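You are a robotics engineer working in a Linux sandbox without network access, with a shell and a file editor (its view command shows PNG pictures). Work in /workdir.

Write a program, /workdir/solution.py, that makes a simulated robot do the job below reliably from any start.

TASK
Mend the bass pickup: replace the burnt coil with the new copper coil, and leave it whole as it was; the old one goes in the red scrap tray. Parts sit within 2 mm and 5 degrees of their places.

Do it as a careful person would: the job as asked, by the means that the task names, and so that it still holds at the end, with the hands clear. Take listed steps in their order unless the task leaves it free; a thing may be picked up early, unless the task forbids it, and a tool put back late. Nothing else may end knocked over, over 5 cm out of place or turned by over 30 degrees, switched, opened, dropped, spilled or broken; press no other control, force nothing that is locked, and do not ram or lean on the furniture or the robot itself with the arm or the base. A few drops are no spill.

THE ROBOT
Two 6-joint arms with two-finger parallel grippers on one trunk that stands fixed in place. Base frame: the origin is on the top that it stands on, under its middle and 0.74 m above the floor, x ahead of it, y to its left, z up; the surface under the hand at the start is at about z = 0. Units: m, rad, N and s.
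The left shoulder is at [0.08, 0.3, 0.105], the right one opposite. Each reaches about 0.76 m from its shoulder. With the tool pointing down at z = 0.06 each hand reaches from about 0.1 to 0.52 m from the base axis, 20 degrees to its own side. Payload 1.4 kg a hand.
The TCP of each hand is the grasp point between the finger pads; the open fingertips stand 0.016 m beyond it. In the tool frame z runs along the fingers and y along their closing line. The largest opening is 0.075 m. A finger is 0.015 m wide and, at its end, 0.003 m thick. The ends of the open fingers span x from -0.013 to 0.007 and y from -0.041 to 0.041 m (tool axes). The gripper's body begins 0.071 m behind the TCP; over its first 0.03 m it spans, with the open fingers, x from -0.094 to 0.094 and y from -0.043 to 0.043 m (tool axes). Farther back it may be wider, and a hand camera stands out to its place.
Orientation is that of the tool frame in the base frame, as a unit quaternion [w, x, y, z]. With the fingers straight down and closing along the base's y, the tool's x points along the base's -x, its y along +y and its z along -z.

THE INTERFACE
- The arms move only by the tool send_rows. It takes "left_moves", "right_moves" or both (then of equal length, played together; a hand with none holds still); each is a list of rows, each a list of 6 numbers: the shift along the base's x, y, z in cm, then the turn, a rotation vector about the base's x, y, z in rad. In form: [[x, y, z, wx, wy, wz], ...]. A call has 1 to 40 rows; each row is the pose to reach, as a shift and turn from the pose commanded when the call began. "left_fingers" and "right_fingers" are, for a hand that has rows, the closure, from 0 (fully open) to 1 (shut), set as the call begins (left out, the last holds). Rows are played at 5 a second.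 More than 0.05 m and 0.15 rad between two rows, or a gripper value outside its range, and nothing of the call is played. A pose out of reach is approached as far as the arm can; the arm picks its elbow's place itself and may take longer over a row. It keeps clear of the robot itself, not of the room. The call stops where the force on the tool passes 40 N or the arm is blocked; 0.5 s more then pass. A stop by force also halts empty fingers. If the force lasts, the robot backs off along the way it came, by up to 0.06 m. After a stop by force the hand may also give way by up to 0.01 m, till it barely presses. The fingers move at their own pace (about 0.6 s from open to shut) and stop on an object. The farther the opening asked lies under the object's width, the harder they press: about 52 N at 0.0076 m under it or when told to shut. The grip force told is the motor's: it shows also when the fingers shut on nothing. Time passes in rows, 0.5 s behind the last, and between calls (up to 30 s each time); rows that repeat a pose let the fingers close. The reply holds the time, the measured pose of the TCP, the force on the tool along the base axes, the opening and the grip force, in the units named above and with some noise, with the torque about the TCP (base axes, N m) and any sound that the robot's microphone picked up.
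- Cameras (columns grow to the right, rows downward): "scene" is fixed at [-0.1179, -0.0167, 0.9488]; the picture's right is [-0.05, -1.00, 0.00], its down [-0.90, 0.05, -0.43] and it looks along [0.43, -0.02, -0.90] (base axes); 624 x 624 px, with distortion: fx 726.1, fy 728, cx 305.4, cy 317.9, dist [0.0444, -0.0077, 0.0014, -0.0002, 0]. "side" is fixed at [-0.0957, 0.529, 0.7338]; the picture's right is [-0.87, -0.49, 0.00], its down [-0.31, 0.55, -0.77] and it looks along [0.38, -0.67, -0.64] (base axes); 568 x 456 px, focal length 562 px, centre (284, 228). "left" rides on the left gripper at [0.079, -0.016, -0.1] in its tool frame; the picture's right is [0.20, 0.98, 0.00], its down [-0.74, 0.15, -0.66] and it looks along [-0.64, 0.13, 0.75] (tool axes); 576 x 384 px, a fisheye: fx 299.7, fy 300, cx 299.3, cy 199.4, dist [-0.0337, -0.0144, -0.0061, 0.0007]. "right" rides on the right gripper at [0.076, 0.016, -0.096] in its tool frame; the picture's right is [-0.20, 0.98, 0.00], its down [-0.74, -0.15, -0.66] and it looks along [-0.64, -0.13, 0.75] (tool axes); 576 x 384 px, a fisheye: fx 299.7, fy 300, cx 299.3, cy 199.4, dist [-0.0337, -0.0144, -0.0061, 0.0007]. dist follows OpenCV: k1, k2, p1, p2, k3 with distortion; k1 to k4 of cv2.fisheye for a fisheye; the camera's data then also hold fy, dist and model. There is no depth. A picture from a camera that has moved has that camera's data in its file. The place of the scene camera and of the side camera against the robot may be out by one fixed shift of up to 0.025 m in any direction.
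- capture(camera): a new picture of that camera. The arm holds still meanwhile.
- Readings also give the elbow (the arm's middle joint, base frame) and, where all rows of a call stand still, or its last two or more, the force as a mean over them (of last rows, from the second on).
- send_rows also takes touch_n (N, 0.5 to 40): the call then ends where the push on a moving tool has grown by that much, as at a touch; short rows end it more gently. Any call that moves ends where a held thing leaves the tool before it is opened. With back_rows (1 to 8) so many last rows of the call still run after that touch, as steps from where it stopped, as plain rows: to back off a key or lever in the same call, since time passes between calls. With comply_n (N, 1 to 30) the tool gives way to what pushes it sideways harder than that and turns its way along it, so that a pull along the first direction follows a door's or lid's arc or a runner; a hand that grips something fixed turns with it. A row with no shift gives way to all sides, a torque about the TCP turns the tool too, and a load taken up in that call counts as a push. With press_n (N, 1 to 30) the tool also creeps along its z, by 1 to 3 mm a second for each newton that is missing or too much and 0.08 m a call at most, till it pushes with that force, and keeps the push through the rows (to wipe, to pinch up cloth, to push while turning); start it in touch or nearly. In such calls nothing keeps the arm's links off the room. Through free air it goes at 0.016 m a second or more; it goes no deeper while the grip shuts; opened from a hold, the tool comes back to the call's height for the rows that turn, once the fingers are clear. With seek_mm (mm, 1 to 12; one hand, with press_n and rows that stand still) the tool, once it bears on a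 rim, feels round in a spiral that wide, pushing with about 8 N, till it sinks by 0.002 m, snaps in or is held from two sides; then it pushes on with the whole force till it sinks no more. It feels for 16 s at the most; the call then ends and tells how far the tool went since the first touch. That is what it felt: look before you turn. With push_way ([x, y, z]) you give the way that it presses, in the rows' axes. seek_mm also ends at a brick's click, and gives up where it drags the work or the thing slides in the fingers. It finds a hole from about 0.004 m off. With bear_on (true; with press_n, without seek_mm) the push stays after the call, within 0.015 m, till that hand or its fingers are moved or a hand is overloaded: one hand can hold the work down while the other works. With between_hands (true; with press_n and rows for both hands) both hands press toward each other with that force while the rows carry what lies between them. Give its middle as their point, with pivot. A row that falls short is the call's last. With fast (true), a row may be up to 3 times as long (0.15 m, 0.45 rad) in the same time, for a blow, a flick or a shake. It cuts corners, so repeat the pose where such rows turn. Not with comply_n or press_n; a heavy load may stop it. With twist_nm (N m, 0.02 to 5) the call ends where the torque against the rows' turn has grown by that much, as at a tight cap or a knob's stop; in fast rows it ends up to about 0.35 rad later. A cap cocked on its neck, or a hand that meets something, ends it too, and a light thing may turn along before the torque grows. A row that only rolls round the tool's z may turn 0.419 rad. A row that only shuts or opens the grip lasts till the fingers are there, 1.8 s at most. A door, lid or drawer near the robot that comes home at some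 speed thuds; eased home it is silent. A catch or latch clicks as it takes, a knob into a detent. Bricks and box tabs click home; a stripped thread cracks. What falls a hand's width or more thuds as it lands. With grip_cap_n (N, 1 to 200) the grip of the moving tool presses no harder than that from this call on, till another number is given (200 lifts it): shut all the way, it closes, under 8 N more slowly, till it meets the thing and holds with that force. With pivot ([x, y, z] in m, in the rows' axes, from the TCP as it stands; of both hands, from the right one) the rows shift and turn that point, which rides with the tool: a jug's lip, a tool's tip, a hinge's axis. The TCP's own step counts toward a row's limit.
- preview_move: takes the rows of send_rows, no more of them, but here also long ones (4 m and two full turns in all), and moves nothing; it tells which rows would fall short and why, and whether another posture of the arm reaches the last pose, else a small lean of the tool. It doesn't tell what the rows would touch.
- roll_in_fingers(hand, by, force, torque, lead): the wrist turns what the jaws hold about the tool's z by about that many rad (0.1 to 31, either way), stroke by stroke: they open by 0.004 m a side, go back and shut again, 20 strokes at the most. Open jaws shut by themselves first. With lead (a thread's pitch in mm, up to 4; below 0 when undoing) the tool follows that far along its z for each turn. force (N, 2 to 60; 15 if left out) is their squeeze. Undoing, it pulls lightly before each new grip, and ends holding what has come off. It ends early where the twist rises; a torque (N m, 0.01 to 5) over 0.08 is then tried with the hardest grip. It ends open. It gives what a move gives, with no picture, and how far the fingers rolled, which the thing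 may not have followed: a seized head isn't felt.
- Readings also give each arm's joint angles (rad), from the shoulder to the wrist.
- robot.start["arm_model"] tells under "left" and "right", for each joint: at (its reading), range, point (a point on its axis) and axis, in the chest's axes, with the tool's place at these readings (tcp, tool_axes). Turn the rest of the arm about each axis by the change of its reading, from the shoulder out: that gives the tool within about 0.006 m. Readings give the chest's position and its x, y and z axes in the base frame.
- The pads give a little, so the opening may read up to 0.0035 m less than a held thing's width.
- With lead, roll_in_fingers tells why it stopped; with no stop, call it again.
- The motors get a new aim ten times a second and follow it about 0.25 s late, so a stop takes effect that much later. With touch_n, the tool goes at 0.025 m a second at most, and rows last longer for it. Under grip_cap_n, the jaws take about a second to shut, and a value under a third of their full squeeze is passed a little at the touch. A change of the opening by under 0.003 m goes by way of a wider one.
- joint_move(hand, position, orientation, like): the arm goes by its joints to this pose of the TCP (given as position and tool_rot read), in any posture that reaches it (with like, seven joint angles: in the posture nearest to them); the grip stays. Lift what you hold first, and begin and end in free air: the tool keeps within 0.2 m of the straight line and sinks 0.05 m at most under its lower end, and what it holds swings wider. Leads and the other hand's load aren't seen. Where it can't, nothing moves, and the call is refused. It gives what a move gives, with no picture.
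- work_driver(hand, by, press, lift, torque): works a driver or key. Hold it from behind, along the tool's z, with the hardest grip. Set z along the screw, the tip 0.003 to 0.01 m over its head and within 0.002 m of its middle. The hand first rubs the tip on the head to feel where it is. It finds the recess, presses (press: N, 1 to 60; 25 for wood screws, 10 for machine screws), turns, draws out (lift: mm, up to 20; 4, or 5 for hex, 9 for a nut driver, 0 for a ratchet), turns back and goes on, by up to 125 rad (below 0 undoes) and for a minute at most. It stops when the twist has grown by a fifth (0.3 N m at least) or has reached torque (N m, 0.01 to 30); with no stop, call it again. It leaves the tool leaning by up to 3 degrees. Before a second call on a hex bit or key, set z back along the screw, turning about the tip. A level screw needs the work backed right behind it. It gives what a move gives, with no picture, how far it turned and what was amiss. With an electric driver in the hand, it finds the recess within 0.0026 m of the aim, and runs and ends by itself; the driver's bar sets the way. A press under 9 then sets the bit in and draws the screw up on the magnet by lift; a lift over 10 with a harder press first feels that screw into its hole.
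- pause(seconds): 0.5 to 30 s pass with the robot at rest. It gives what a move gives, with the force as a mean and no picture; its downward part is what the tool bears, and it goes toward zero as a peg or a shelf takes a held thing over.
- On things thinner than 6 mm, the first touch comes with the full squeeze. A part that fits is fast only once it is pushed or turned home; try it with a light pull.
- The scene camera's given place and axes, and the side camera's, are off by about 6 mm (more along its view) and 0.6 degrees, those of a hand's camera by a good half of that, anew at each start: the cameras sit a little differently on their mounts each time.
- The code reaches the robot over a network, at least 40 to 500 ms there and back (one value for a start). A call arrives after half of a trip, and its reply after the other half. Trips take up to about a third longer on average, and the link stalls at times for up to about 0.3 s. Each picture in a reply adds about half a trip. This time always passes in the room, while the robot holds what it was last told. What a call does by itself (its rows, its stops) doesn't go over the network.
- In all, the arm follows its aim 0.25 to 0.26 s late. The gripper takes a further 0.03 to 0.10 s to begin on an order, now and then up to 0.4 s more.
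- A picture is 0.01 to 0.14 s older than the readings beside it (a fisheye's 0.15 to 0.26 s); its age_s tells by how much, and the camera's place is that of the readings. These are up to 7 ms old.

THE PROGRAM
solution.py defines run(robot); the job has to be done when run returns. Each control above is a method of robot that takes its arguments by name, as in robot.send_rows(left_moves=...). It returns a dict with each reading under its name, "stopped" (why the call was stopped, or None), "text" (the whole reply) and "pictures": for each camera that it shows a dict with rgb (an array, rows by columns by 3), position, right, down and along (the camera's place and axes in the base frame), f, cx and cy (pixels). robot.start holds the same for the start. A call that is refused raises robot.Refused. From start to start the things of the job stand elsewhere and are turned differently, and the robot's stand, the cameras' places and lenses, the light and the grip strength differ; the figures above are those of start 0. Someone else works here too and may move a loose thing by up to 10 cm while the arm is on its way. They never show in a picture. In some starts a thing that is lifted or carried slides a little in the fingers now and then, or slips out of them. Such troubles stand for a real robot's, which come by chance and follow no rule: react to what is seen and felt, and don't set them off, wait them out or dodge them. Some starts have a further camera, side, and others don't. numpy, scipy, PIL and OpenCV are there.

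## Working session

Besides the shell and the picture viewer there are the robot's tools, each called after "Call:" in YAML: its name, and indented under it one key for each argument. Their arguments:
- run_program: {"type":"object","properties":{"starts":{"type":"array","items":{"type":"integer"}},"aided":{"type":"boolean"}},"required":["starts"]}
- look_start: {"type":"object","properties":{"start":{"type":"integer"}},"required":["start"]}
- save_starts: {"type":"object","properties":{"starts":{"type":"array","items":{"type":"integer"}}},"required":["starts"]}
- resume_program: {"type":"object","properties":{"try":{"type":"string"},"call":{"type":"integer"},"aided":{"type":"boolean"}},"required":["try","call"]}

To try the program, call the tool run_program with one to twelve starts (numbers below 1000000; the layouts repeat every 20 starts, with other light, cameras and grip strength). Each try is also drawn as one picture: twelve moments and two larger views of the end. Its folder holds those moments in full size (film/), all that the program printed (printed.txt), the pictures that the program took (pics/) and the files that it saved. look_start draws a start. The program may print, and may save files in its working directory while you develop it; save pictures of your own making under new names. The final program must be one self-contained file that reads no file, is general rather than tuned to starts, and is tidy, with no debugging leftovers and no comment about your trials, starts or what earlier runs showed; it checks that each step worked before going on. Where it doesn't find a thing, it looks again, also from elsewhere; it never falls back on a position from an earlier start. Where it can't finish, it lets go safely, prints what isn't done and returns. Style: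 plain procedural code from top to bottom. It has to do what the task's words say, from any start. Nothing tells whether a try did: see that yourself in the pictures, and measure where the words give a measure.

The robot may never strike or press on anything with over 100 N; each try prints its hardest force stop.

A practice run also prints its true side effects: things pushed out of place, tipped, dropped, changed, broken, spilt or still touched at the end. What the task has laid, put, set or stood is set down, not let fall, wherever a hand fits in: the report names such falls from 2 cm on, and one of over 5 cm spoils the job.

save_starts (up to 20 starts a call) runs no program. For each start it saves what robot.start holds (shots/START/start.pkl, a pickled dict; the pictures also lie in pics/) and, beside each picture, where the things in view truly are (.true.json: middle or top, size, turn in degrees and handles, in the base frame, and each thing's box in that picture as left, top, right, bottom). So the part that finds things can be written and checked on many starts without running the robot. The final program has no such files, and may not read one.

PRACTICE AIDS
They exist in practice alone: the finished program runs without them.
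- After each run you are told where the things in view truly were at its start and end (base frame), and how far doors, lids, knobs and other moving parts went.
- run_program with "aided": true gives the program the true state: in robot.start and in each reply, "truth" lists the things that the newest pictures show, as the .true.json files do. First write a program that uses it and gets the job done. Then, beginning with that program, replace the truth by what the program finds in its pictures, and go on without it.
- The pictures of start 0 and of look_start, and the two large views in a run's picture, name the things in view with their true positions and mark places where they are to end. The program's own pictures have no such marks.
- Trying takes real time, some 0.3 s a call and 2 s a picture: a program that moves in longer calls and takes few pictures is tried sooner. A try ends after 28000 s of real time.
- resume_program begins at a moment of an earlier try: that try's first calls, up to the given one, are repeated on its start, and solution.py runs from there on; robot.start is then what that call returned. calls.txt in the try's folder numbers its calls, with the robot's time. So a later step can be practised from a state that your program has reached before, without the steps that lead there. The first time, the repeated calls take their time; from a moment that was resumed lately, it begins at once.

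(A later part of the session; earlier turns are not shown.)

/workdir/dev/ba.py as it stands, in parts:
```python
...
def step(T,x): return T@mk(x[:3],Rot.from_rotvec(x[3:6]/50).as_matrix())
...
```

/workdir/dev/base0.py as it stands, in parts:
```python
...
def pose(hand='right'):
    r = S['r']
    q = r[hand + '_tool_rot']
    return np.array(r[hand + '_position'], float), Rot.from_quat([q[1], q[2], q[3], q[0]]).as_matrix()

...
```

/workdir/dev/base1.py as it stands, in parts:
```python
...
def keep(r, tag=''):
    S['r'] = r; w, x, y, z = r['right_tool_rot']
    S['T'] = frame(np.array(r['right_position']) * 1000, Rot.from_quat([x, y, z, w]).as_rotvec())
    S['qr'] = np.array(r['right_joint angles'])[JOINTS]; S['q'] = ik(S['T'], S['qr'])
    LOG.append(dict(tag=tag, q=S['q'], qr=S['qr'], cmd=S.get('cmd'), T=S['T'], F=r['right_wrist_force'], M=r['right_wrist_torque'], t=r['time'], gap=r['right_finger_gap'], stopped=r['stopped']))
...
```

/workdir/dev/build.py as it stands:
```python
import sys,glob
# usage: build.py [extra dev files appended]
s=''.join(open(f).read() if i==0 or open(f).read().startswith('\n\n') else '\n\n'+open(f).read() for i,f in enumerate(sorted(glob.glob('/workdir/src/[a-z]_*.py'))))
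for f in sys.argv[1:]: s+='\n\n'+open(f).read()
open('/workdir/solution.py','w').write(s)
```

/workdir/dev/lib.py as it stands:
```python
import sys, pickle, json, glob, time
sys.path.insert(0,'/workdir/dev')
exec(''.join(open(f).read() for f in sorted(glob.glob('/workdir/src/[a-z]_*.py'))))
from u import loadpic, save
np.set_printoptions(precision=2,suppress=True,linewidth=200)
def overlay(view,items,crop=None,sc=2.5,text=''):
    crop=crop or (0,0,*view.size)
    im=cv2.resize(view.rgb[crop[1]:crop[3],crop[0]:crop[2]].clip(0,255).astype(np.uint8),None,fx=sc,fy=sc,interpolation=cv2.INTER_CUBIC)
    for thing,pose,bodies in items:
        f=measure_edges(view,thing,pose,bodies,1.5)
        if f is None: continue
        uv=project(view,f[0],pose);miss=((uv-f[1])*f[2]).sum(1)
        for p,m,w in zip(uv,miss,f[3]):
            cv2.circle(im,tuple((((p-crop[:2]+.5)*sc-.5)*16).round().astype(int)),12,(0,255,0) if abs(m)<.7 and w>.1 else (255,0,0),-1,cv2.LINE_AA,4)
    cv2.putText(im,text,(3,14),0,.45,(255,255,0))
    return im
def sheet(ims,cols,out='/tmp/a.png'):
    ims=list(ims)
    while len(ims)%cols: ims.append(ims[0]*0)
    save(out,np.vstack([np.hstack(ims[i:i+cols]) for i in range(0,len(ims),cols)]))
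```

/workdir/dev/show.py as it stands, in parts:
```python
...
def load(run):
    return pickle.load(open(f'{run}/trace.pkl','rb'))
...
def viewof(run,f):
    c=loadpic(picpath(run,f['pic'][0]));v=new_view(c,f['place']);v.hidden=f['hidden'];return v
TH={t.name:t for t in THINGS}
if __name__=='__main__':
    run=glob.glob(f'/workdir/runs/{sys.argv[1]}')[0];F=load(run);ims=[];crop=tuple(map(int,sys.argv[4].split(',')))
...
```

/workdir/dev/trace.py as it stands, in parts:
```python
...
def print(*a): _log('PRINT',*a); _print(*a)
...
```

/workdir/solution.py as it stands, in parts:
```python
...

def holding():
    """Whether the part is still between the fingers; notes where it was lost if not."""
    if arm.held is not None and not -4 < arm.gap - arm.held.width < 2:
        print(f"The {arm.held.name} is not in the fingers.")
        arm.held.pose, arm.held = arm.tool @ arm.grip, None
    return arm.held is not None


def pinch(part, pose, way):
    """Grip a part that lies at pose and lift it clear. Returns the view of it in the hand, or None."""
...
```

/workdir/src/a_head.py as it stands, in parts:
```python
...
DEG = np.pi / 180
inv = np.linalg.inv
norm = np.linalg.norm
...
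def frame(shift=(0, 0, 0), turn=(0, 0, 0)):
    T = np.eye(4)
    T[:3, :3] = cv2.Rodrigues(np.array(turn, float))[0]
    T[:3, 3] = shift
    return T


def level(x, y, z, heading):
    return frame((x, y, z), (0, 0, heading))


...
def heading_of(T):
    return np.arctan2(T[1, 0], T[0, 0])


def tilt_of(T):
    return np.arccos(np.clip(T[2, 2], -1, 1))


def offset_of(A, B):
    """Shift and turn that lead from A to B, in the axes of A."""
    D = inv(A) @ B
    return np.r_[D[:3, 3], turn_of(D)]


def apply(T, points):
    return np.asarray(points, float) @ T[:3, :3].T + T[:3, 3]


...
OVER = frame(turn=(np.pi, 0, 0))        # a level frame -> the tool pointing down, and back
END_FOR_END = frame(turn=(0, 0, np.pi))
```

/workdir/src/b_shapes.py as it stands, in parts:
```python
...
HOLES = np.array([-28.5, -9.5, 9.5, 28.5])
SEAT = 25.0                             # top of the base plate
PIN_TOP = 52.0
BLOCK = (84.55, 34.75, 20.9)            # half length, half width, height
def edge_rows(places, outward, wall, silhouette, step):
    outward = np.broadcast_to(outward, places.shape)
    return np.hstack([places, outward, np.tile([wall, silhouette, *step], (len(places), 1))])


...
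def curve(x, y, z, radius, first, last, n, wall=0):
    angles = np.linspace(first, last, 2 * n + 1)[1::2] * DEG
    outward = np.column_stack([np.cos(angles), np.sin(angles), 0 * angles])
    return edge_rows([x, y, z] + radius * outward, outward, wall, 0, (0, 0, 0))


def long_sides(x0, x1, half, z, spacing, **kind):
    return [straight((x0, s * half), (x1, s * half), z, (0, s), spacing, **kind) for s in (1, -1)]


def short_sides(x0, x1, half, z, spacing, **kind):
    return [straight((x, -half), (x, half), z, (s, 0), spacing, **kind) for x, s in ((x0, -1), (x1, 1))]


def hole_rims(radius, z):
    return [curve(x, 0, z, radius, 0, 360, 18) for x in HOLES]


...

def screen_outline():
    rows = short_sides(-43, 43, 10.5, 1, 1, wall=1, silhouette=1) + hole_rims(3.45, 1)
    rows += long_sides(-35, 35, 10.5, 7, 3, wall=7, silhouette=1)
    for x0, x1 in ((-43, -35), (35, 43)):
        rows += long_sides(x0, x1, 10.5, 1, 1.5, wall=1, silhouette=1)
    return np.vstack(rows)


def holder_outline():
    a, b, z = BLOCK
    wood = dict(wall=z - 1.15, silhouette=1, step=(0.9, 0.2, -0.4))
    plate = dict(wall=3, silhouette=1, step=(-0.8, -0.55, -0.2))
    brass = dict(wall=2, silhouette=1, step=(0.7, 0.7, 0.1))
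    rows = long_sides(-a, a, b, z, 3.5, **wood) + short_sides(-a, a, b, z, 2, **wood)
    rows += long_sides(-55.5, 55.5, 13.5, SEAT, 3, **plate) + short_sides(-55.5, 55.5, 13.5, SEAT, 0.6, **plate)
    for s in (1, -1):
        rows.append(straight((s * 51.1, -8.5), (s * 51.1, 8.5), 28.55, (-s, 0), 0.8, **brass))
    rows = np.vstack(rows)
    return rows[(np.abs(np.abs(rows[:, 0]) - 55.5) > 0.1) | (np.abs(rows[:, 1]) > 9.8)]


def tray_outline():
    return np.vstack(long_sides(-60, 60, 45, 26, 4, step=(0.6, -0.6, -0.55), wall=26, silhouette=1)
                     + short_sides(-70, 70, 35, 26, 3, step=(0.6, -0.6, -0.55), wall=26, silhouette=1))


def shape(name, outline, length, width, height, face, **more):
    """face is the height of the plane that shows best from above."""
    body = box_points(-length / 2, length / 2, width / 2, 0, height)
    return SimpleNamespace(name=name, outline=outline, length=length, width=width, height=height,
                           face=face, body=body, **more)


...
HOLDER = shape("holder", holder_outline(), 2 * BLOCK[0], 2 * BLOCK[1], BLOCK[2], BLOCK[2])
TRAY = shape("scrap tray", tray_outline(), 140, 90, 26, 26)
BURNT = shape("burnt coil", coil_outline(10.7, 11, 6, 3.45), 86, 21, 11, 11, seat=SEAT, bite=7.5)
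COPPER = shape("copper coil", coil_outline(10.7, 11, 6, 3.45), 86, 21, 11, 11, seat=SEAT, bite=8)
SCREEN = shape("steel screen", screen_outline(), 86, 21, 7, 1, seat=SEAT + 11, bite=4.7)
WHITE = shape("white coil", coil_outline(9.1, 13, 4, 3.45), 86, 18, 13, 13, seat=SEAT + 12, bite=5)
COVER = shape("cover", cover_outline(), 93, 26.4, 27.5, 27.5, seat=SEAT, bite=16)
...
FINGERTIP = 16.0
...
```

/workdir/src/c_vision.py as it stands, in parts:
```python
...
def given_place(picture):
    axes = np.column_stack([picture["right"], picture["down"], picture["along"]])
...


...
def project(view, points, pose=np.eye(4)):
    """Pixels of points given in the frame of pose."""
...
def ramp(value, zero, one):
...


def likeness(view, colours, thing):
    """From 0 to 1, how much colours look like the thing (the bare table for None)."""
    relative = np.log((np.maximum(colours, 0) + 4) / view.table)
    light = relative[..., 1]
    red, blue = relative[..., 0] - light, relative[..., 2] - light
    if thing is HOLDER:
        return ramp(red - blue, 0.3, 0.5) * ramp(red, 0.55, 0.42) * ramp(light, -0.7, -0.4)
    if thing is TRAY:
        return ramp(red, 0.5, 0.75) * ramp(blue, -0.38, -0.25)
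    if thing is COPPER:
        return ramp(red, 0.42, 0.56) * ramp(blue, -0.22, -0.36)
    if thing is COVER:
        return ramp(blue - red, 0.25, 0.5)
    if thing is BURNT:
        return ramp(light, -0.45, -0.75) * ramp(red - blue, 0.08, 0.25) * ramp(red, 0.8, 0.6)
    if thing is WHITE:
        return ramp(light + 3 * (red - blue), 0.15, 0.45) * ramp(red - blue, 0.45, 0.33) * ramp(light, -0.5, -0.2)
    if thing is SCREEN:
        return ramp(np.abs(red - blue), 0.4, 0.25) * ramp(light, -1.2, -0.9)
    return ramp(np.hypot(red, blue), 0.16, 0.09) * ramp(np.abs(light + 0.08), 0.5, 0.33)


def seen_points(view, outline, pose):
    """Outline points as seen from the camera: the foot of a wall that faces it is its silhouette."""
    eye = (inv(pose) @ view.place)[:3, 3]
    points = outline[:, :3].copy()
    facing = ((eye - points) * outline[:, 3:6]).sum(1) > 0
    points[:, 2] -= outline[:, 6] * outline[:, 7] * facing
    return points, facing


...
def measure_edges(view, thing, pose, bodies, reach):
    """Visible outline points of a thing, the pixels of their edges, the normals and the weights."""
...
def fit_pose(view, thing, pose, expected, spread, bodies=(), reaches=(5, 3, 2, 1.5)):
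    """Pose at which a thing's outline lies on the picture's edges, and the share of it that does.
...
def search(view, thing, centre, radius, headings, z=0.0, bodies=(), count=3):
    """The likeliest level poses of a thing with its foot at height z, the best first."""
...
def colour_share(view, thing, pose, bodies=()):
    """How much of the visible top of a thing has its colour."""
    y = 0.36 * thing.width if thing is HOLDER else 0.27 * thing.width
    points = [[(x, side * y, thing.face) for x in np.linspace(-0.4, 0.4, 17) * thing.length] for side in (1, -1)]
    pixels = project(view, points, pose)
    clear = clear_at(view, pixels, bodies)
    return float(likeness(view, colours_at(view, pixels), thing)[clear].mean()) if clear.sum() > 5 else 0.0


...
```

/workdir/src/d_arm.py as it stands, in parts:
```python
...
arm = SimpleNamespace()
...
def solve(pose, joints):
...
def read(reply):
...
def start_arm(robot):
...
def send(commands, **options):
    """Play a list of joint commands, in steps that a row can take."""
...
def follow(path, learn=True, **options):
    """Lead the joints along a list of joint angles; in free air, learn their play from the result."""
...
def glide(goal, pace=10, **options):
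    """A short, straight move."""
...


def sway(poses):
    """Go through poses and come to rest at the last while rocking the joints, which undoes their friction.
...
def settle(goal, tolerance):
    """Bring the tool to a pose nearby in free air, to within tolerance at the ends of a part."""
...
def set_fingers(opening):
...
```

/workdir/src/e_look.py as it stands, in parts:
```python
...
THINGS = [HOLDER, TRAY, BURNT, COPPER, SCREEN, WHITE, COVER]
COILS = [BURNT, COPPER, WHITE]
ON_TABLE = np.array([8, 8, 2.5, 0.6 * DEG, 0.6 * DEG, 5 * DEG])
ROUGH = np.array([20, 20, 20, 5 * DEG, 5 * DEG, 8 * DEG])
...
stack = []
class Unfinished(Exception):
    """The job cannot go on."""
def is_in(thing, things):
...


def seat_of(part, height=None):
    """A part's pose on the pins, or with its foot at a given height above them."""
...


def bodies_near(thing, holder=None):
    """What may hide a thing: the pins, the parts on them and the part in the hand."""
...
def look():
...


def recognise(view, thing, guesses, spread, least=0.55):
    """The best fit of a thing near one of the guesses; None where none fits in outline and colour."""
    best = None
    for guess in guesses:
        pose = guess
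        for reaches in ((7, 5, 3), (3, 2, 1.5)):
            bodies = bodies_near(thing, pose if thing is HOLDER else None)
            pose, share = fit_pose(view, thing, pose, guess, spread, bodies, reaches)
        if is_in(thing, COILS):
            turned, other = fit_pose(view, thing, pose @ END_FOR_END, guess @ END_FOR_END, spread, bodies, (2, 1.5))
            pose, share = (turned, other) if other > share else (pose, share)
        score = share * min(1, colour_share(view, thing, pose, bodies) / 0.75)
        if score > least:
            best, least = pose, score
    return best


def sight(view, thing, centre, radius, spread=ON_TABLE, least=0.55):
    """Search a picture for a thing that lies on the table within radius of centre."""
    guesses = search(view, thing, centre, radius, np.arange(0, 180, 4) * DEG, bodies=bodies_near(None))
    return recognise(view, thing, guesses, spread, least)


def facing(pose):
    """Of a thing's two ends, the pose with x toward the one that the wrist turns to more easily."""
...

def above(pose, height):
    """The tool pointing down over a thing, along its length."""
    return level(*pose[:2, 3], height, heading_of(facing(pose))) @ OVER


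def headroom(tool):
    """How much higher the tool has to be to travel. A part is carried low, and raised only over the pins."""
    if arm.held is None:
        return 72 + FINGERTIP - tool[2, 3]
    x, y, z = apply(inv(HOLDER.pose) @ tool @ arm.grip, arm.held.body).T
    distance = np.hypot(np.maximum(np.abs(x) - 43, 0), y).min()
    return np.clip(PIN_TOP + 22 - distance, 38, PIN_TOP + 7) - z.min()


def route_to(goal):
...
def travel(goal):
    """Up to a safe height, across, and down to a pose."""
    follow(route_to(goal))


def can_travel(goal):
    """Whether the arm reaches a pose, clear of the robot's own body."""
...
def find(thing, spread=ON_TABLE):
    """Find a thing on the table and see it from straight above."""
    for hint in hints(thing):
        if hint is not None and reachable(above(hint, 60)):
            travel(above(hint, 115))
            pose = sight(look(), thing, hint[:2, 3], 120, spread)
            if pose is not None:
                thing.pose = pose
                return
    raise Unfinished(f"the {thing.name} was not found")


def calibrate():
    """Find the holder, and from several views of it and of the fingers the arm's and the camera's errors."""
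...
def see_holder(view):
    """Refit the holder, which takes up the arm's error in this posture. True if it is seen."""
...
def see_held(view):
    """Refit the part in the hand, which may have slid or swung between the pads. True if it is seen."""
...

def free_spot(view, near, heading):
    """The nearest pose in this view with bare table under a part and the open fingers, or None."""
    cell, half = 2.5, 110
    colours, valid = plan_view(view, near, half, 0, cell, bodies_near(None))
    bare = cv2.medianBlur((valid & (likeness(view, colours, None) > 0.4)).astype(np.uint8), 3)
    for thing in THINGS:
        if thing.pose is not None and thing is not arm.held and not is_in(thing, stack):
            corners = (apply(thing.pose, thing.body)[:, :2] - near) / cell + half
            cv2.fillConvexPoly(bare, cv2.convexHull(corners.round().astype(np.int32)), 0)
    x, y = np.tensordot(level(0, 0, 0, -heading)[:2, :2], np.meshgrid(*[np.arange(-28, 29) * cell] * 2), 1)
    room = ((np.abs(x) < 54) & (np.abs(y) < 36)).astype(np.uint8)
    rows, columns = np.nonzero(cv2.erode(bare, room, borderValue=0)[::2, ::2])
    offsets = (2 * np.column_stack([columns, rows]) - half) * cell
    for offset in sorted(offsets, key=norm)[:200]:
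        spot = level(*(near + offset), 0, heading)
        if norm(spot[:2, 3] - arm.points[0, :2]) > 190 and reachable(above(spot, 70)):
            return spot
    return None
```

View /tmp/a.png

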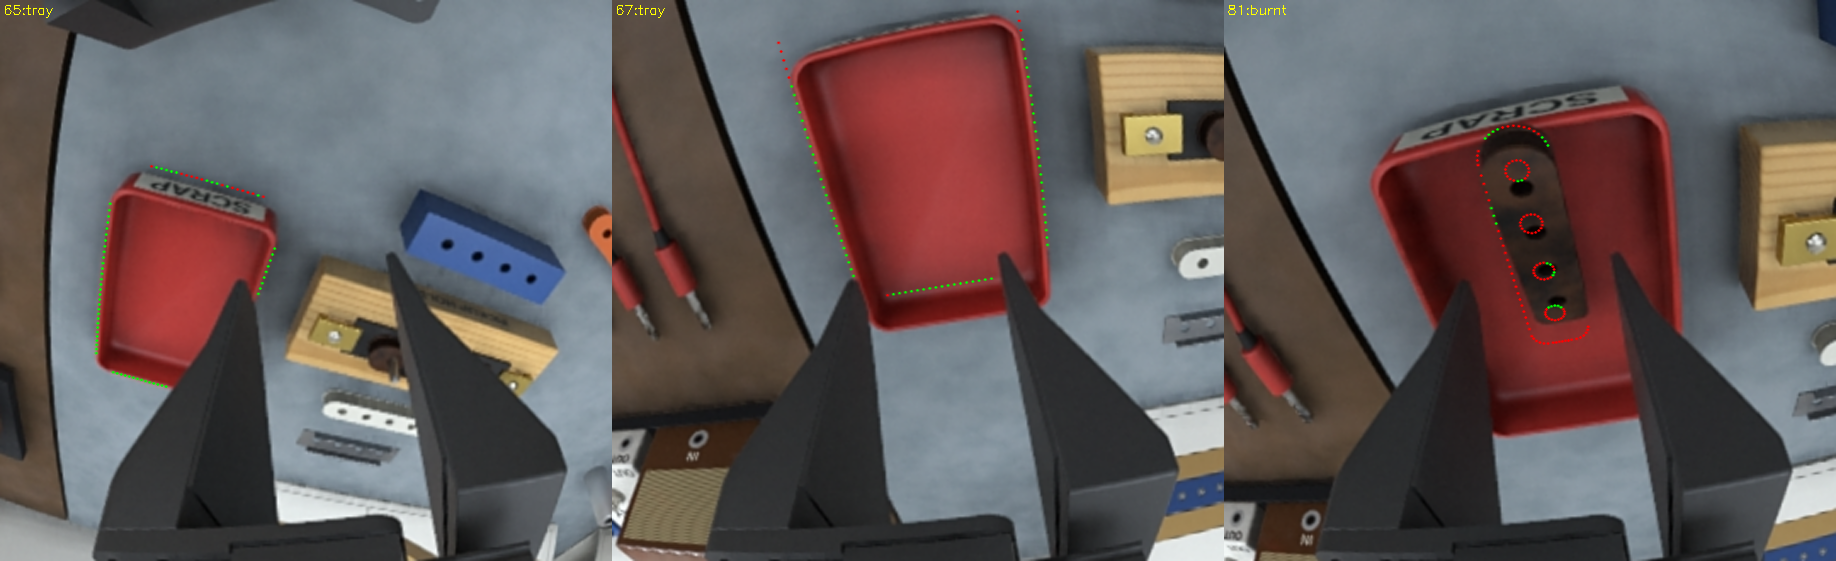

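```bash
cd /workdir
cat > dev/ba2.py <<'EOF'
"""refine outline parameters from logged fits: ba2.py part runs..."""
import sys
sys.argv=sys.argv
exec(open('/workdir/dev/show.py').read().split("if __name__")[0])
def gather(runs,name,keep=lambda f:True,most=60):
    V=[]
    for run in runs:
        seen={}
        for f in load(run):
            if f['thing']==name and f['pose'] is not None and f['pic'][1]=='right' and keep(f): seen[f['pic'][0]]=f
        V+=[(run,f) for f in seen.values()]
    V=V[::max(1,-(-len(V)//most))]
    return [SimpleNamespace(view=viewof(r,f),f=f,pose=f['pose'].copy(),run=r) for r,f in V]
def adjust(V,thing,make,g,free,prior,reaches=(2,1.5,1.5)):
    nud=np.diag([.02]*3+[.0004]*3)
    for reach in reaches:
        base=make(g);alts=[make({**g,k:g[k]+.01}) for k in free]
        A=np.eye(len(free))*1e-3;b=np.zeros(len(free));rec=[]
        for v in V:
            thing.outline=base
            exp,spread=prior(v)
            v.pose,v.share=fit_pose(v.view,thing,v.pose,exp,spread,v.f['bodies'],(reach,))
            m=measure_edges(v.view,thing,v.pose,v.f['bodies'],reach)
            if m is None: continue
            pts,px,n,w=m;allp,facing=seen_points(v.view,base,v.pose)
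            ix=np.array([np.argmin(np.abs(allp-p).sum(1)) for p in pts])
            def res(o,T):
                P=o[:,:3].copy();P[:,2]-=o[:,6]*o[:,7]*facing
                return ((project(v.view,P[ix],T)-px)*n).sum(1)
            r=res(base,v.pose);Jg=np.array([res(o,v.pose)-r for o in alts]).T/.01
            Jp=np.array([res(base,v.pose@frame(d[:3],d[3:]))-r for d in nud]).T/nud.diagonal()
            W=w/(1+(r/.5)**2)**2/.5**2
            Hpp=Jp.T@(Jp*W[:,None])+np.diag(1/spread**2);bp=Jp.T@(W*r)+offset_of(exp,v.pose)/spread**2;Hgp=Jg.T@(Jp*W[:,None])
            A+=Jg.T@(Jg*W[:,None])-Hgp@np.linalg.solve(Hpp,Hgp.T);b+=Jg.T@(W*r)-Hgp@np.linalg.solve(Hpp,bp)
        x=-np.linalg.solve(A,b)
        for k,d in zip(free,x): g[k]+=d
    thing.outline=make(g)
    print(thing.name,len(V),'share %.2f'%np.mean([v.share for v in V]),' '.join(f'{k}={g[k]:.2f}({s:.2f})' for k,s in zip(free,np.sqrt(np.diag(inv(A))))))
def sides(x0,x1,half,z,n,**k):
    return [edge_rows(np.linspace([x0,s*half,z],[x1,s*half,z],n+2)[1:-1],[0,s,0],k.get('wall',0),k.get('silhouette',0),k.get('step',(0,0,0))) for s in (1,-1)]
def ends(x0,x1,half,z,n,**k):
    return [edge_rows(np.linspace([x,-half,z],[x,half,z],n+2)[1:-1],[s,0,0],k.get('wall',0),k.get('silhouette',0),k.get('step',(0,0,0))) for x,s in ((x0,-1),(x1,1))]
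def usual(v): return v.f['guesses'][0] if (inv(v.f['guesses'][0])@v.pose)[0,0]>0 else v.f['guesses'][0]@END_FOR_END, v.f['spread']
EOF
cat > /tmp/t4.py <<'EOF'
exec(open('/workdir/dev/ba2.py').read())
runs=sorted(glob.glob('/workdir/runs/009*'))
def make(g):
    rows=ends(-g['L'],g['L'],g['w'],g['t'],20,wall=g['t'],silhouette=1)
    for x in HOLES:
        c=curve(x,0,g['t'],g['r'],0,360,18,g['ht']);c[:,3:6]*=-1;c[:,7]=1;rows.append(c)
    for x0,x1 in ((-43,-36),(36,43)): rows+=sides(x0,x1,g['w'],g['t'],6,wall=g['t'],silhouette=1)
    rows+=sides(-34,34,g['wi'],7,22,step=(-.58,-.58,-.58))
    rows+=sides(-34,34,g['wo'],7,11,step=(.58,.58,.58))
    return np.vstack(rows)
g=dict(L=43,w=10.7,t=1,r=3.45,ht=1,wi=9.6,wo=10.9)
V=gather(runs,'steel screen',lambda f:f['held']=='steel screen')
def prior(v):
    T=v.f['tool'];G=inv(T)@v.pose;pitch=np.arctan2(G[2,0],G[0,0])
    return T@frame(G[:3,3]*[1,0,1])@OVER@frame(turn=(0,pitch,0)),np.array([3,.2,3,.3*DEG,3*DEG,.4*DEG])
adjust(V,SCREEN,make,g,['L','w','r','ht','wi','wo'],prior,(3,2,2,1.5,1.5))
for v in V: print(v.f['pic'][0],'%.2f'%v.share,offset_of(OVER,inv(v.f['tool'])@v.pose)/[1,1,1,DEG,DEG,DEG])
sheet([overlay(v.view,[(SCREEN,v.pose,v.f['bodies'])],(225,50,345,290),3.6) for v in V[::4]],4)
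EOF
python3 /tmp/t4.py
```

```text
steel screen 15 share 0.85 L=42.95(0.03) w=10.88(0.03) r=3.32(0.02) ht=0.77(0.07) wi=9.60(0.02) wo=10.88(0.04)
55 0.87 [ -0.83   0.02 -19.72   0.05   0.13  -0.16]
57 0.86 [ -1.2    0.09 -20.17   0.08   0.42  -0.16]
119 0.83 [  0.23   0.03 -18.39   0.03   0.57  -0.4 ]
121 0.83 [  0.51  -0.05 -18.02   0.02   0.55  -0.32]
125 0.87 [  0.33   0.04 -18.36   0.03   0.77  -0.33]
129 0.89 [  0.5   -0.02 -17.98  -0.     0.61  -0.36]
132 0.86 [  0.41   0.01 -18.14  -0.02   0.72  -0.31]
136 0.88 [  0.48   0.01 -18.    -0.01   0.67  -0.33]
141 0.85 [  0.44   0.02 -18.12   0.02   0.65  -0.24]
143 0.84 [  0.48  -0.03 -17.9    0.02   0.75  -0.15]
147 0.86 [  0.4    0.06 -18.2    0.05   0.68  -0.19]
151 0.89 [  0.4    0.03 -18.13  -0.     0.63  -0.19]
155 0.87 [  0.44   0.02 -18.05   0.01   0.58  -0.2 ]
159 0.85 [  0.51   0.03 -18.     0.02   0.53  -0.22]
165 0.64 [  0.23   0.08 -18.51   0.02   1.23  -0.18]
```

View /tmp/a.png

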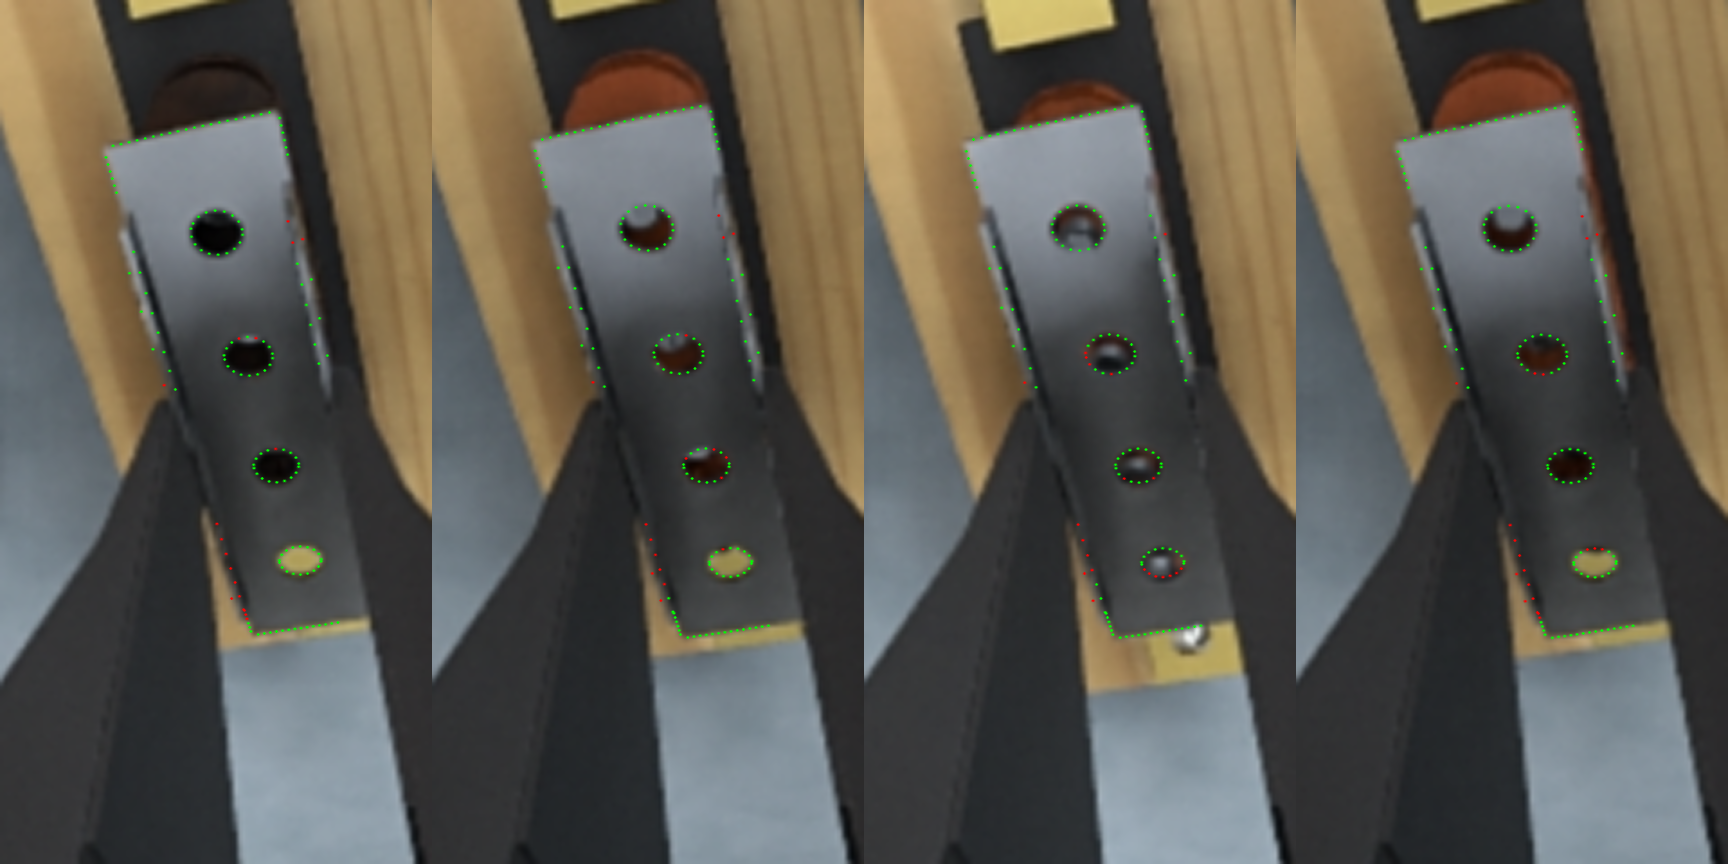

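```bash
cd /workdir && python3 - <<'EOF'
p='src/b_shapes.py';s=open(p).read()
a=s.index("def screen_outline");b=s.index("def holder_outline")
s=s[:a]+'''def screen_outline():
    sheet = dict(wall=1, silhouette=1)
    holes = np.vstack(hole_rims(3.33, 1))
    holes[:, 3:6] *= -1
    holes[:, 6:8] = 0.8, 1
    return np.vstack([holes] + short_sides(-42.95, 42.95, 10.85, 1, 1, **sheet)
                     + long_sides(-43, -36, 10.85, 1, 1.1, **sheet) + long_sides(36, 43, 10.85, 1, 1.1, **sheet)
                     + long_sides(-34, 34, 9.6, 7, 3, step=(-0.58, -0.58, -0.58)) + long_sides(-34, 34, 10.85, 7, 6))


'''+s[b:]
a=s.index("def tray_outline");b=s.index("def shape(")
s=s[:a]+'''def tray_outline():
    rows = long_sides(-60, 60, 45, 26, 4) + short_sides(-70, 70, 35, 26, 3)
    rows += [curve(60 * x, 35 * y, 26, 10, first, first + 90, 8)
             for x, y, first in ((1, 1, 0), (-1, 1, 90), (-1, -1, 180), (1, -1, 270))]
    return np.vstack(rows)


'''+s[b:]
s=s.replace('screen_outline(), 86, 21, 7, 1,','screen_outline(), 86, 21.7, 7, 1,')
open(p,'w').write(s)
EOF
cat > /tmp/t5.py <<'EOF'
exec(open('/workdir/dev/ba2.py').read())
run=glob.glob('/workdir/runs/009*')[0];F=load(run)
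V=[SimpleNamespace(view=viewof(run,f),f=f,pose=level(289,-280,0,0)) for f in {f['pic'][0]:f for f in F if f['pic'][0] in (65,67,81)}.values()]
for v in V:
    v.f['bodies']=[];v.pose,_=fit_pose(v.view,TRAY,v.pose,v.pose,ON_TABLE,[],(8,5,3))
def make(g):
    a,b,r=g['a'],g['b'],g['r']
    rows=sides(r-a,a-r,b,g['z'],30)+ends(-a,a,b-r,g['z'],22)
    rows+=[curve((a-r)*x,(b-r)*y,g['z'],r,f,f+90,8) for x,y,f in ((1,1,0),(-1,1,90),(-1,-1,180),(1,-1,270))]
    return np.vstack(rows)
g=dict(a=70,b=45,r=10,z=25.5)
adjust(V,TRAY,make,g,['a','b','r'],lambda v:(level(*v.pose[:2,3],0,heading_of(v.pose)),np.array([9,9,.5,.004,.004,.1])),(4,3,2,1.5))
for v in V: print(v.share,v.pose[:3,3])
sheet([overlay(v.view,[(TRAY,v.pose,[])],(130,0,430,270),2) for v in V],3)
EOF
python3 /tmp/t5.py
```

```text
scrap tray 3 share 0.84 a=69.63(0.22) b=44.67(0.09) r=11.35(0.35)
0.9017247216389396 [ 284.34 -280.24    0.19]
0.7067308587284297 [ 289.87 -280.43   -0.11]
0.9075675530116559 [ 286.75 -279.5    -0.37]
```

View /tmp/a.png

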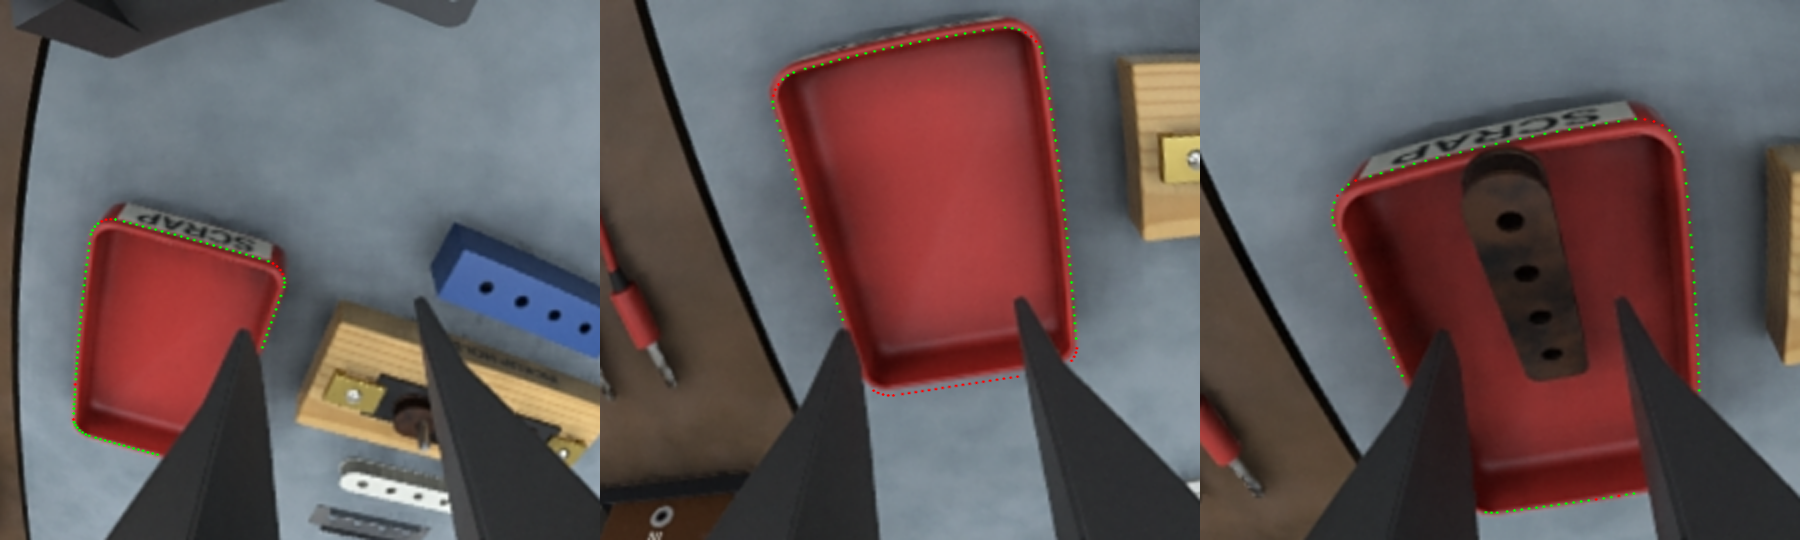

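```bash
cd /workdir && python3 - <<'EOF'
p='src/b_shapes.py';s=open(p).read()
a=s.index("def tray_outline");b=s.index("def shape(")
s=s[:a]+'''def tray_outline():
    a, b, z, corner = 58.3, 33.4, 25.5, 11.3
    rows = long_sides(-a, a, b + corner, z, 4) + short_sides(-a - corner, a + corner, b, z, 3)
    rows += [curve(a * x, b * y, z, corner, first, first + 90, 8)
             for x, y, first in ((1, 1, 0), (-1, 1, 90), (-1, -1, 180), (1, -1, 270))]
    return np.vstack(rows)


'''+s[b:]
open(p,'w').write(s)
p='src/c_vision.py';s=open(p).read()
s=s.replace("np.linspace(-0.4, 0.4, 17) * thing.length]","np.linspace(-0.44, 0.44, 19) * thing.length]")
s=s.replace("ramp(light + 3 * (red - blue), 0.15, 0.45) * ramp(red - blue, 0.45, 0.33) * ramp(light, -0.5, -0.2)","ramp(light + 4 * (red - blue), 0.15, 0.45) * ramp(red - blue, 0.45, 0.33) * ramp(light, -0.8, -0.5)")
open(p,'w').write(s)

p='src/e_look.py';s=open(p).read()
s=s.replace("score = share * min(1, colour_share(view, thing, pose, bodies) / 0.75)","score = share * (1 if thing is arm.held else colour_share(view, thing, pose, bodies))")
s=s.replace("ON_TABLE = np.array([8, 8, 2.5, 0.6 * DEG, 0.6 * DEG, 5 * DEG])","""ON_TABLE = np.array([8, 8, 1.5, 0.6 * DEG, 0.6 * DEG, 5 * DEG])
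ON_PINS = np.array([1, 1, 2, 0.7 * DEG, 1.5 * DEG, DEG])
LOOSE = np.array([8, 8, 8, 6 * DEG, 8 * DEG, 6 * DEG])""")
s=s.replace('''def sight(view, thing, centre, radius, spread=ON_TABLE, least=0.55):
    """Search a picture for a thing that lies on the table within radius of centre."""
    guesses = search(view, thing, centre, radius, np.arange(0, 180, 4) * DEG, bodies=bodies_near(None))
''','''def sight(view, thing, centre, radius, spread=ON_TABLE, least=0.55, z=0):
    """Search a picture for a thing that lies at height z within radius of centre."""
    guesses = search(view, thing, centre, radius, np.arange(0, 180, 4) * DEG, z, bodies_near(None))
''')
s=s.replace('''    return level(*pose[:2, 3], height, heading_of(facing(pose))) @ OVER
''','''    return level(*pose[:2, 3], height, heading_of(facing(pose))) @ OVER


def overlooking(pose, height=115):
    """The tool's pose that brings a thing well into the hand camera's picture."""
    return above(pose, height) @ frame((25, 0, 0))
''')
s=s.replace("travel(above(hint, 115))","travel(overlooking(hint))")
s=s.replace('''    """Up to a safe height, across, and down to a pose."""
    follow(route_to(goal))
''','''    """Up to a safe height, across, and down to a pose. False if a part is lost on the way."""
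    loaded = arm.held is not None
    for _ in range(3):
        follow(route_to(goal))
        if loaded and not holding():
            return False
        if not arm.stopped:
            return True
    raise Unfinished(f"the arm is held up ({arm.stopped})")
''')
s=s.replace('''def headroom(tool):''','''def holding():
    """Whether the part is still between the fingers; if not, it is noted where it was lost."""
    if arm.held is not None and not -4 < arm.gap - arm.held.width < 2:
        print(f"The {arm.held.name} is not in the fingers.")
        arm.held.pose, arm.held = arm.tool @ arm.grip, None
    return arm.held is not None


def headroom(tool):''')
s=s.replace('''    if pose is not None:
        arm.grip = inv(arm.tool) @ pose
    return pose is not None''','''    if pose is not None:
        arm.grip = inv(arm.tool) @ pose
    return pose is not None''')
s=s.replace('''def free_spot(''','''def locate(part):
    """With the hand empty, see where a part lies now: on the pins, near its last place, or anywhere."""
    last, part.pose = part.pose, None
    if is_in(part, stack):
        stack.pop()
    for viewpoint in (None, overlooking(last, 95), above(last, 110) @ frame((50, 60, 0)), above(last, 110) @ frame((-30, -60, 0))):
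        if viewpoint is not None:
            travel(viewpoint)
        view = look()
        if norm(last[:2, 3] - HOLDER.pose[:2, 3]) < 30:
            stack.append(part)
            if see_holder(view):
                part.pose = recognise(view, part, [seat_of(part)], ON_PINS, 0.5)
                if part.pose is not None and is_seated(part):
                    return
            stack.pop()
        part.pose = recognise(view, part, [last], ON_TABLE if last[2, 3] < 8 else LOOSE, 0.6)
        for z, spread in ((0, ON_TABLE), (4, LOOSE), (20, LOOSE), (45, LOOSE)):
            if part.pose is None and viewpoint is not None:
                part.pose = sight(view, part, last[:2, 3], 110, spread, 0.55, z)
        if part.pose is not None:
            return
    find(part)


def is_seated(part):
    miss = offset_of(seat_of(part), part.pose if (inv(seat_of(part)) @ part.pose)[0, 0] > 0 else part.pose @ END_FOR_END)
    return norm(miss[:2]) < 2 and abs(miss[2]) < 1.8 and norm(miss[3:]) < 2.5 * DEG


def free_spot(''')
open(p,'w').write(s)
EOF
cat > src/f_job.py <<'EOF'


# ---------------------------------------------------------------- handling the parts

def raised(pose, height):
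    return frame((0, 0, height)) @ pose


def aligned(pose, like):
    """The pose, turned end for end if that makes it point like the other."""
    return pose if pose[:3, 0] @ like[:3, 0] > 0 else pose @ END_FOR_END


def grip_on(part, pose):
    """The tool's pose for gripping a part at its middle, with the camera over the x end of pose."""
    return pose @ frame((0, 0, part.height - part.bite + FINGERTIP)) @ OVER


def held_pose():
    return arm.tool @ arm.grip


def approach_on_pins(part):
    """Hover over the top part on the pins. Returns its pose, or None if it is not seen there."""
    travel(raised(grip_on(part, HOLDER.pose), PIN_TOP + 12 - part.height + part.bite))
    view = look()
    seen = recognise(view, part, [seat_of(part)], ON_PINS, 0.4) if see_holder(view) else None
    if seen is None:
        return None
    if part is WHITE and not HOLDER.known:
        HOLDER.reversed, HOLDER.known = (inv(HOLDER.pose) @ seen)[0, 0] < 0, True
    part.pose = aligned(seat_of(part), seen)
    return aligned(part.pose, HOLDER.pose)


def approach_loose(part):
    """Hover over a loose part, following it if it has been moved. Returns its pose, or None."""
    for _ in range(4):
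        ways = [facing(part.pose), facing(part.pose) @ END_FOR_END]
        if part is COPPER or part is WHITE:
            ways = [part.pose, part.pose @ END_FOR_END][::-1 if HOLDER.reversed else 1]
        way = next((way for way in ways if can_travel(grip_on(part, way))), None)
        if way is None:
            raise Unfinished(f"the {part.name} is out of reach")
        travel(raised(grip_on(part, way), part.bite + 20))
        view, lying = look(), abs(part.pose[2, 3]) < 4 and tilt_of(part.pose) < 3 * DEG
        seen = recognise(view, part, [part.pose], ON_TABLE if lying else LOOSE, 0.6)
        if seen is None:
            seen = sight(view, part, part.pose[:2, 3], 110)
        if seen is None:
            return None
        moved = offset_of(way, aligned(seen, way))
        part.pose, turned = seen, seen[:3, 0] @ part.pose[:3, 0] < 0
        if norm(moved[:2]) < 8 and abs(moved[5]) < 8 * DEG and not (turned and is_in(part, COILS)):
            return aligned(seen, way)
    return None


def take(part):
    """Grip a part and lift it clear. Returns a view of it in the hand, or None if it is not there."""
    set_fingers(part.width + 20)
    way = approach_on_pins(part) if is_in(part, stack) else approach_loose(part)
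    if way is None:
        return None
    goal = grip_on(part, way)
    glide(raised(goal, part.bite + 6))
    glide(goal, pace=6, learn=False)
    settle(goal, 1.3)
    set_fingers(0)
    arm.held, arm.grip = part, inv(arm.tool) @ part.pose
    if holding():
        if is_in(part, stack):
            stack.pop()
        glide(raised(goal, max(20, headroom(goal))), pace=6, learn=False)
    if holding():
        view = look()
        if see_held(view):
            return view
    return None


def let_go():
    part = arm.held
    part.pose, arm.held = held_pose(), None
    send([arm.joints])
    set_fingers(part.width + 20)
    glide(raised(arm.tool, part.bite + 18))


def set_down(pose):
    """Carry the part in the hand to a pose on a surface and lay it there. True if it was laid."""
    if not travel(raised(pose, 12) @ inv(arm.grip)):
        return False
    see_held(look())
    glide(raised(pose, -2) @ inv(arm.grip), pace=4, learn=False)
    if not holding() or held_pose()[2, 3] > pose[2, 3] + 5:
        return False
    let_go()
    return True


def park(view, near=None, heading=None):
    """Lay the part in the hand on a bare place of the table."""
    near = HOLDER.pose[:2, 3] if near is None else near
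    heading = heading_of(held_pose()) if heading is None else heading
    for x, y in ((-110, 0), (0, 80), (0, -80), (110, 0), (0, 0)):
        spot = free_spot(view, near, heading)
        if (spot is not None and set_down(spot)) or not holding():
            return
        if not travel(level(*apply(HOLDER.pose, (x, y, 0))[:2], 85, heading_of(HOLDER.pose)) @ OVER):
            return
        view = look()
    raise Unfinished(f"there is no room for the {arm.held.name}")


def scrap(view):
    """Lay the part in the hand along the middle of the tray."""
    for _ in range(4):
        if not travel(overlooking(TRAY.pose, 64)):
            return
        last = TRAY.pose
        TRAY.pose = sight(look(), TRAY, last[:2, 3], 110, least=0.5)
        if TRAY.pose is None:
            find(TRAY)
        elif norm(TRAY.pose[:2, 3] - last[:2, 3]) < 15:
            set_down(aligned(level(*TRAY.pose[:2, 3], TRAY_FLOOR, heading_of(TRAY.pose)), held_pose()))
            return


def over_pins(height, x=0, y=0):
    """The tool's pose that holds the part in line with the pins, its foot at this height."""
    goal = seat_of(arm.held, height) @ frame((x, y, 0))
    return (goal if is_in(arm.held, COILS) else aligned(goal, held_pose())) @ inv(arm.grip)


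def foot_height():
    return (inv(HOLDER.pose) @ held_pose())[2, 3]


def see_both():
    view = look()
    return holding() and see_holder(view) and see_held(view)


def line_up(height):
    """Steer the part in the hand by sight till its holes are over the pins."""
    for _ in range(4):
        if not see_both():
            return False
        miss = offset_of(over_pins(height) @ arm.grip, held_pose())
        if abs(miss[0]) < 0.6 and abs(miss[1]) + 30 * abs(miss[5]) < 0.7 and abs(miss[2]) < 1.6 and norm(miss[3:5]) < 1.2 * DEG:
            break
        settle(over_pins(height), 0.45)
    return holding()


def slide_down(part):
    """Lower the part along the pins in stages, circling where it catches. True if it went all the way."""
    for low in [*np.arange(PIN_TOP - 5, part.seat + 4, -9), part.seat - 3]:
        enough = max(low + 2.8, part.seat + 1.3)
        sway([over_pins(height) for height in np.linspace(foot_height(), low, 4)[1:]])
        if holding() and foot_height() > enough:
            circle = [(1.3 * np.cos(angle), 1.3 * np.sin(angle)) for angle in np.arange(8) * 45 * DEG]
            sway([over_pins(low - 2, x, y) for x, y in circle + [(0, 0)]])
        if not holding() or foot_height() > enough + 1.5:
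            return False
    return True


def fit(view):
    """Put the part in the hand on the pins. A coil that is held by the wrong end is first laid down turned."""
    part, hover = arm.held, PIN_TOP + 3
    if is_in(part, COILS) and (arm.grip[0, 0] < 0) != HOLDER.reversed:
        roll = arm.joints[5]
        park(view, arm.tool[:2, 3], heading_of(held_pose()) + roll - np.copysign(90 * DEG, roll))
        return
    for _ in range(4):
        if not travel(over_pins(hover + 2)) or not line_up(hover):
            return
        if slide_down(part) and see_both() and foot_height() < part.seat + 3:
            let_go()
        if not holding():
            return
        glide(over_pins(hover + 2), pace=4, learn=False)
        if not holding():
            return


def is_parked(part):
    return not is_in(part, stack) and abs(part.pose[2, 3]) < 4 and tilt_of(part.pose) < 3 * DEG


def is_scrapped(part):
    x, y, z = np.abs(apply(inv(TRAY.pose) @ part.pose, part.body)).max(0)
    return x < TRAY.length / 2 and y < TRAY.width / 2 and z < TRAY.height


def is_fitted(part):
    return is_in(part, stack) and (not is_in(part, COILS) or part.pose[:3, 0] @ seat_of(part)[:3, 0] > 0)


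def bring(part, put, is_there):
    """Take a part and put it away until it is seen to be there."""
    for _ in range(8):
        view = take(part)
        if view is not None:
            put(view)
        if holding():
            park(look())
        if arm.gap < part.width + 15:
            set_fingers(part.width + 20)
        locate(part)
        if is_there(part):
            return
    raise Unfinished(f"the {part.name} could not be brought to its place")


def withdraw(home):
    """Lay down what is still in the hand and move it clear."""
    try:
        if holding():
            park(look())
    except Unfinished:
        if holding():
            glide(raised(arm.tool, -held_pose()[2, 3]), pace=4, learn=False, touch_n=8)
            let_go()
    set_fingers(75)
    travel(home)


def run(robot):
    start_arm(robot)
    arm.mount, arm.held = inv(arm.tool) @ given_place(robot.start["pictures"]["right"]), None
    home = raised(arm.tool, 20)
    for thing in THINGS:
        thing.pose = None
    HOLDER.reversed = HOLDER.known = False
    stack[:] = [BURNT, SCREEN, WHITE, COVER]
    steps = [(part, park, is_parked, f"lift off the {part.name}") for part in (COVER, WHITE, SCREEN)]
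    steps += [(BURNT, scrap, is_scrapped, "lay the burnt coil in the scrap tray")]
    steps += [(part, fit, is_fitted, f"fit the {part.name}") for part in (COPPER, SCREEN, WHITE, COVER)]
    try:
        calibrate()
        for part in stack:
            part.pose = seat_of(part)
        find(TRAY)
        find(COPPER)
        while steps:
            bring(*steps[0][:3])
            steps.pop(0)
        print("The pickup is mended and the burnt coil is in the scrap tray.")
    except (Unfinished, robot.Refused) as reason:
        print(f"Stopped: {reason}. Not done: {', '.join(step[3] for step in steps)}.")
    try:
        withdraw(home)
    except (Unfinished, robot.Refused) as reason:
        print(f"The hand could not be moved clear: {reason}.")
EOF
sed -i 's/^PIN_TOP = 52.0$/PIN_TOP = 52.0\nTRAY_FLOOR = 4.0/' src/b_shapes.py
sed -i "s/for _n in 'calibrate.*/for _n in 'calibrate find take set_down park line_up slide_down fit free_spot scrap locate bring withdraw stand_up drag_clear'.split(): _wrap(_n)/" dev/trace.py
python3 dev/build.py dev/trace.py && python3 -c "import solution"
```

```text
(no output)
```

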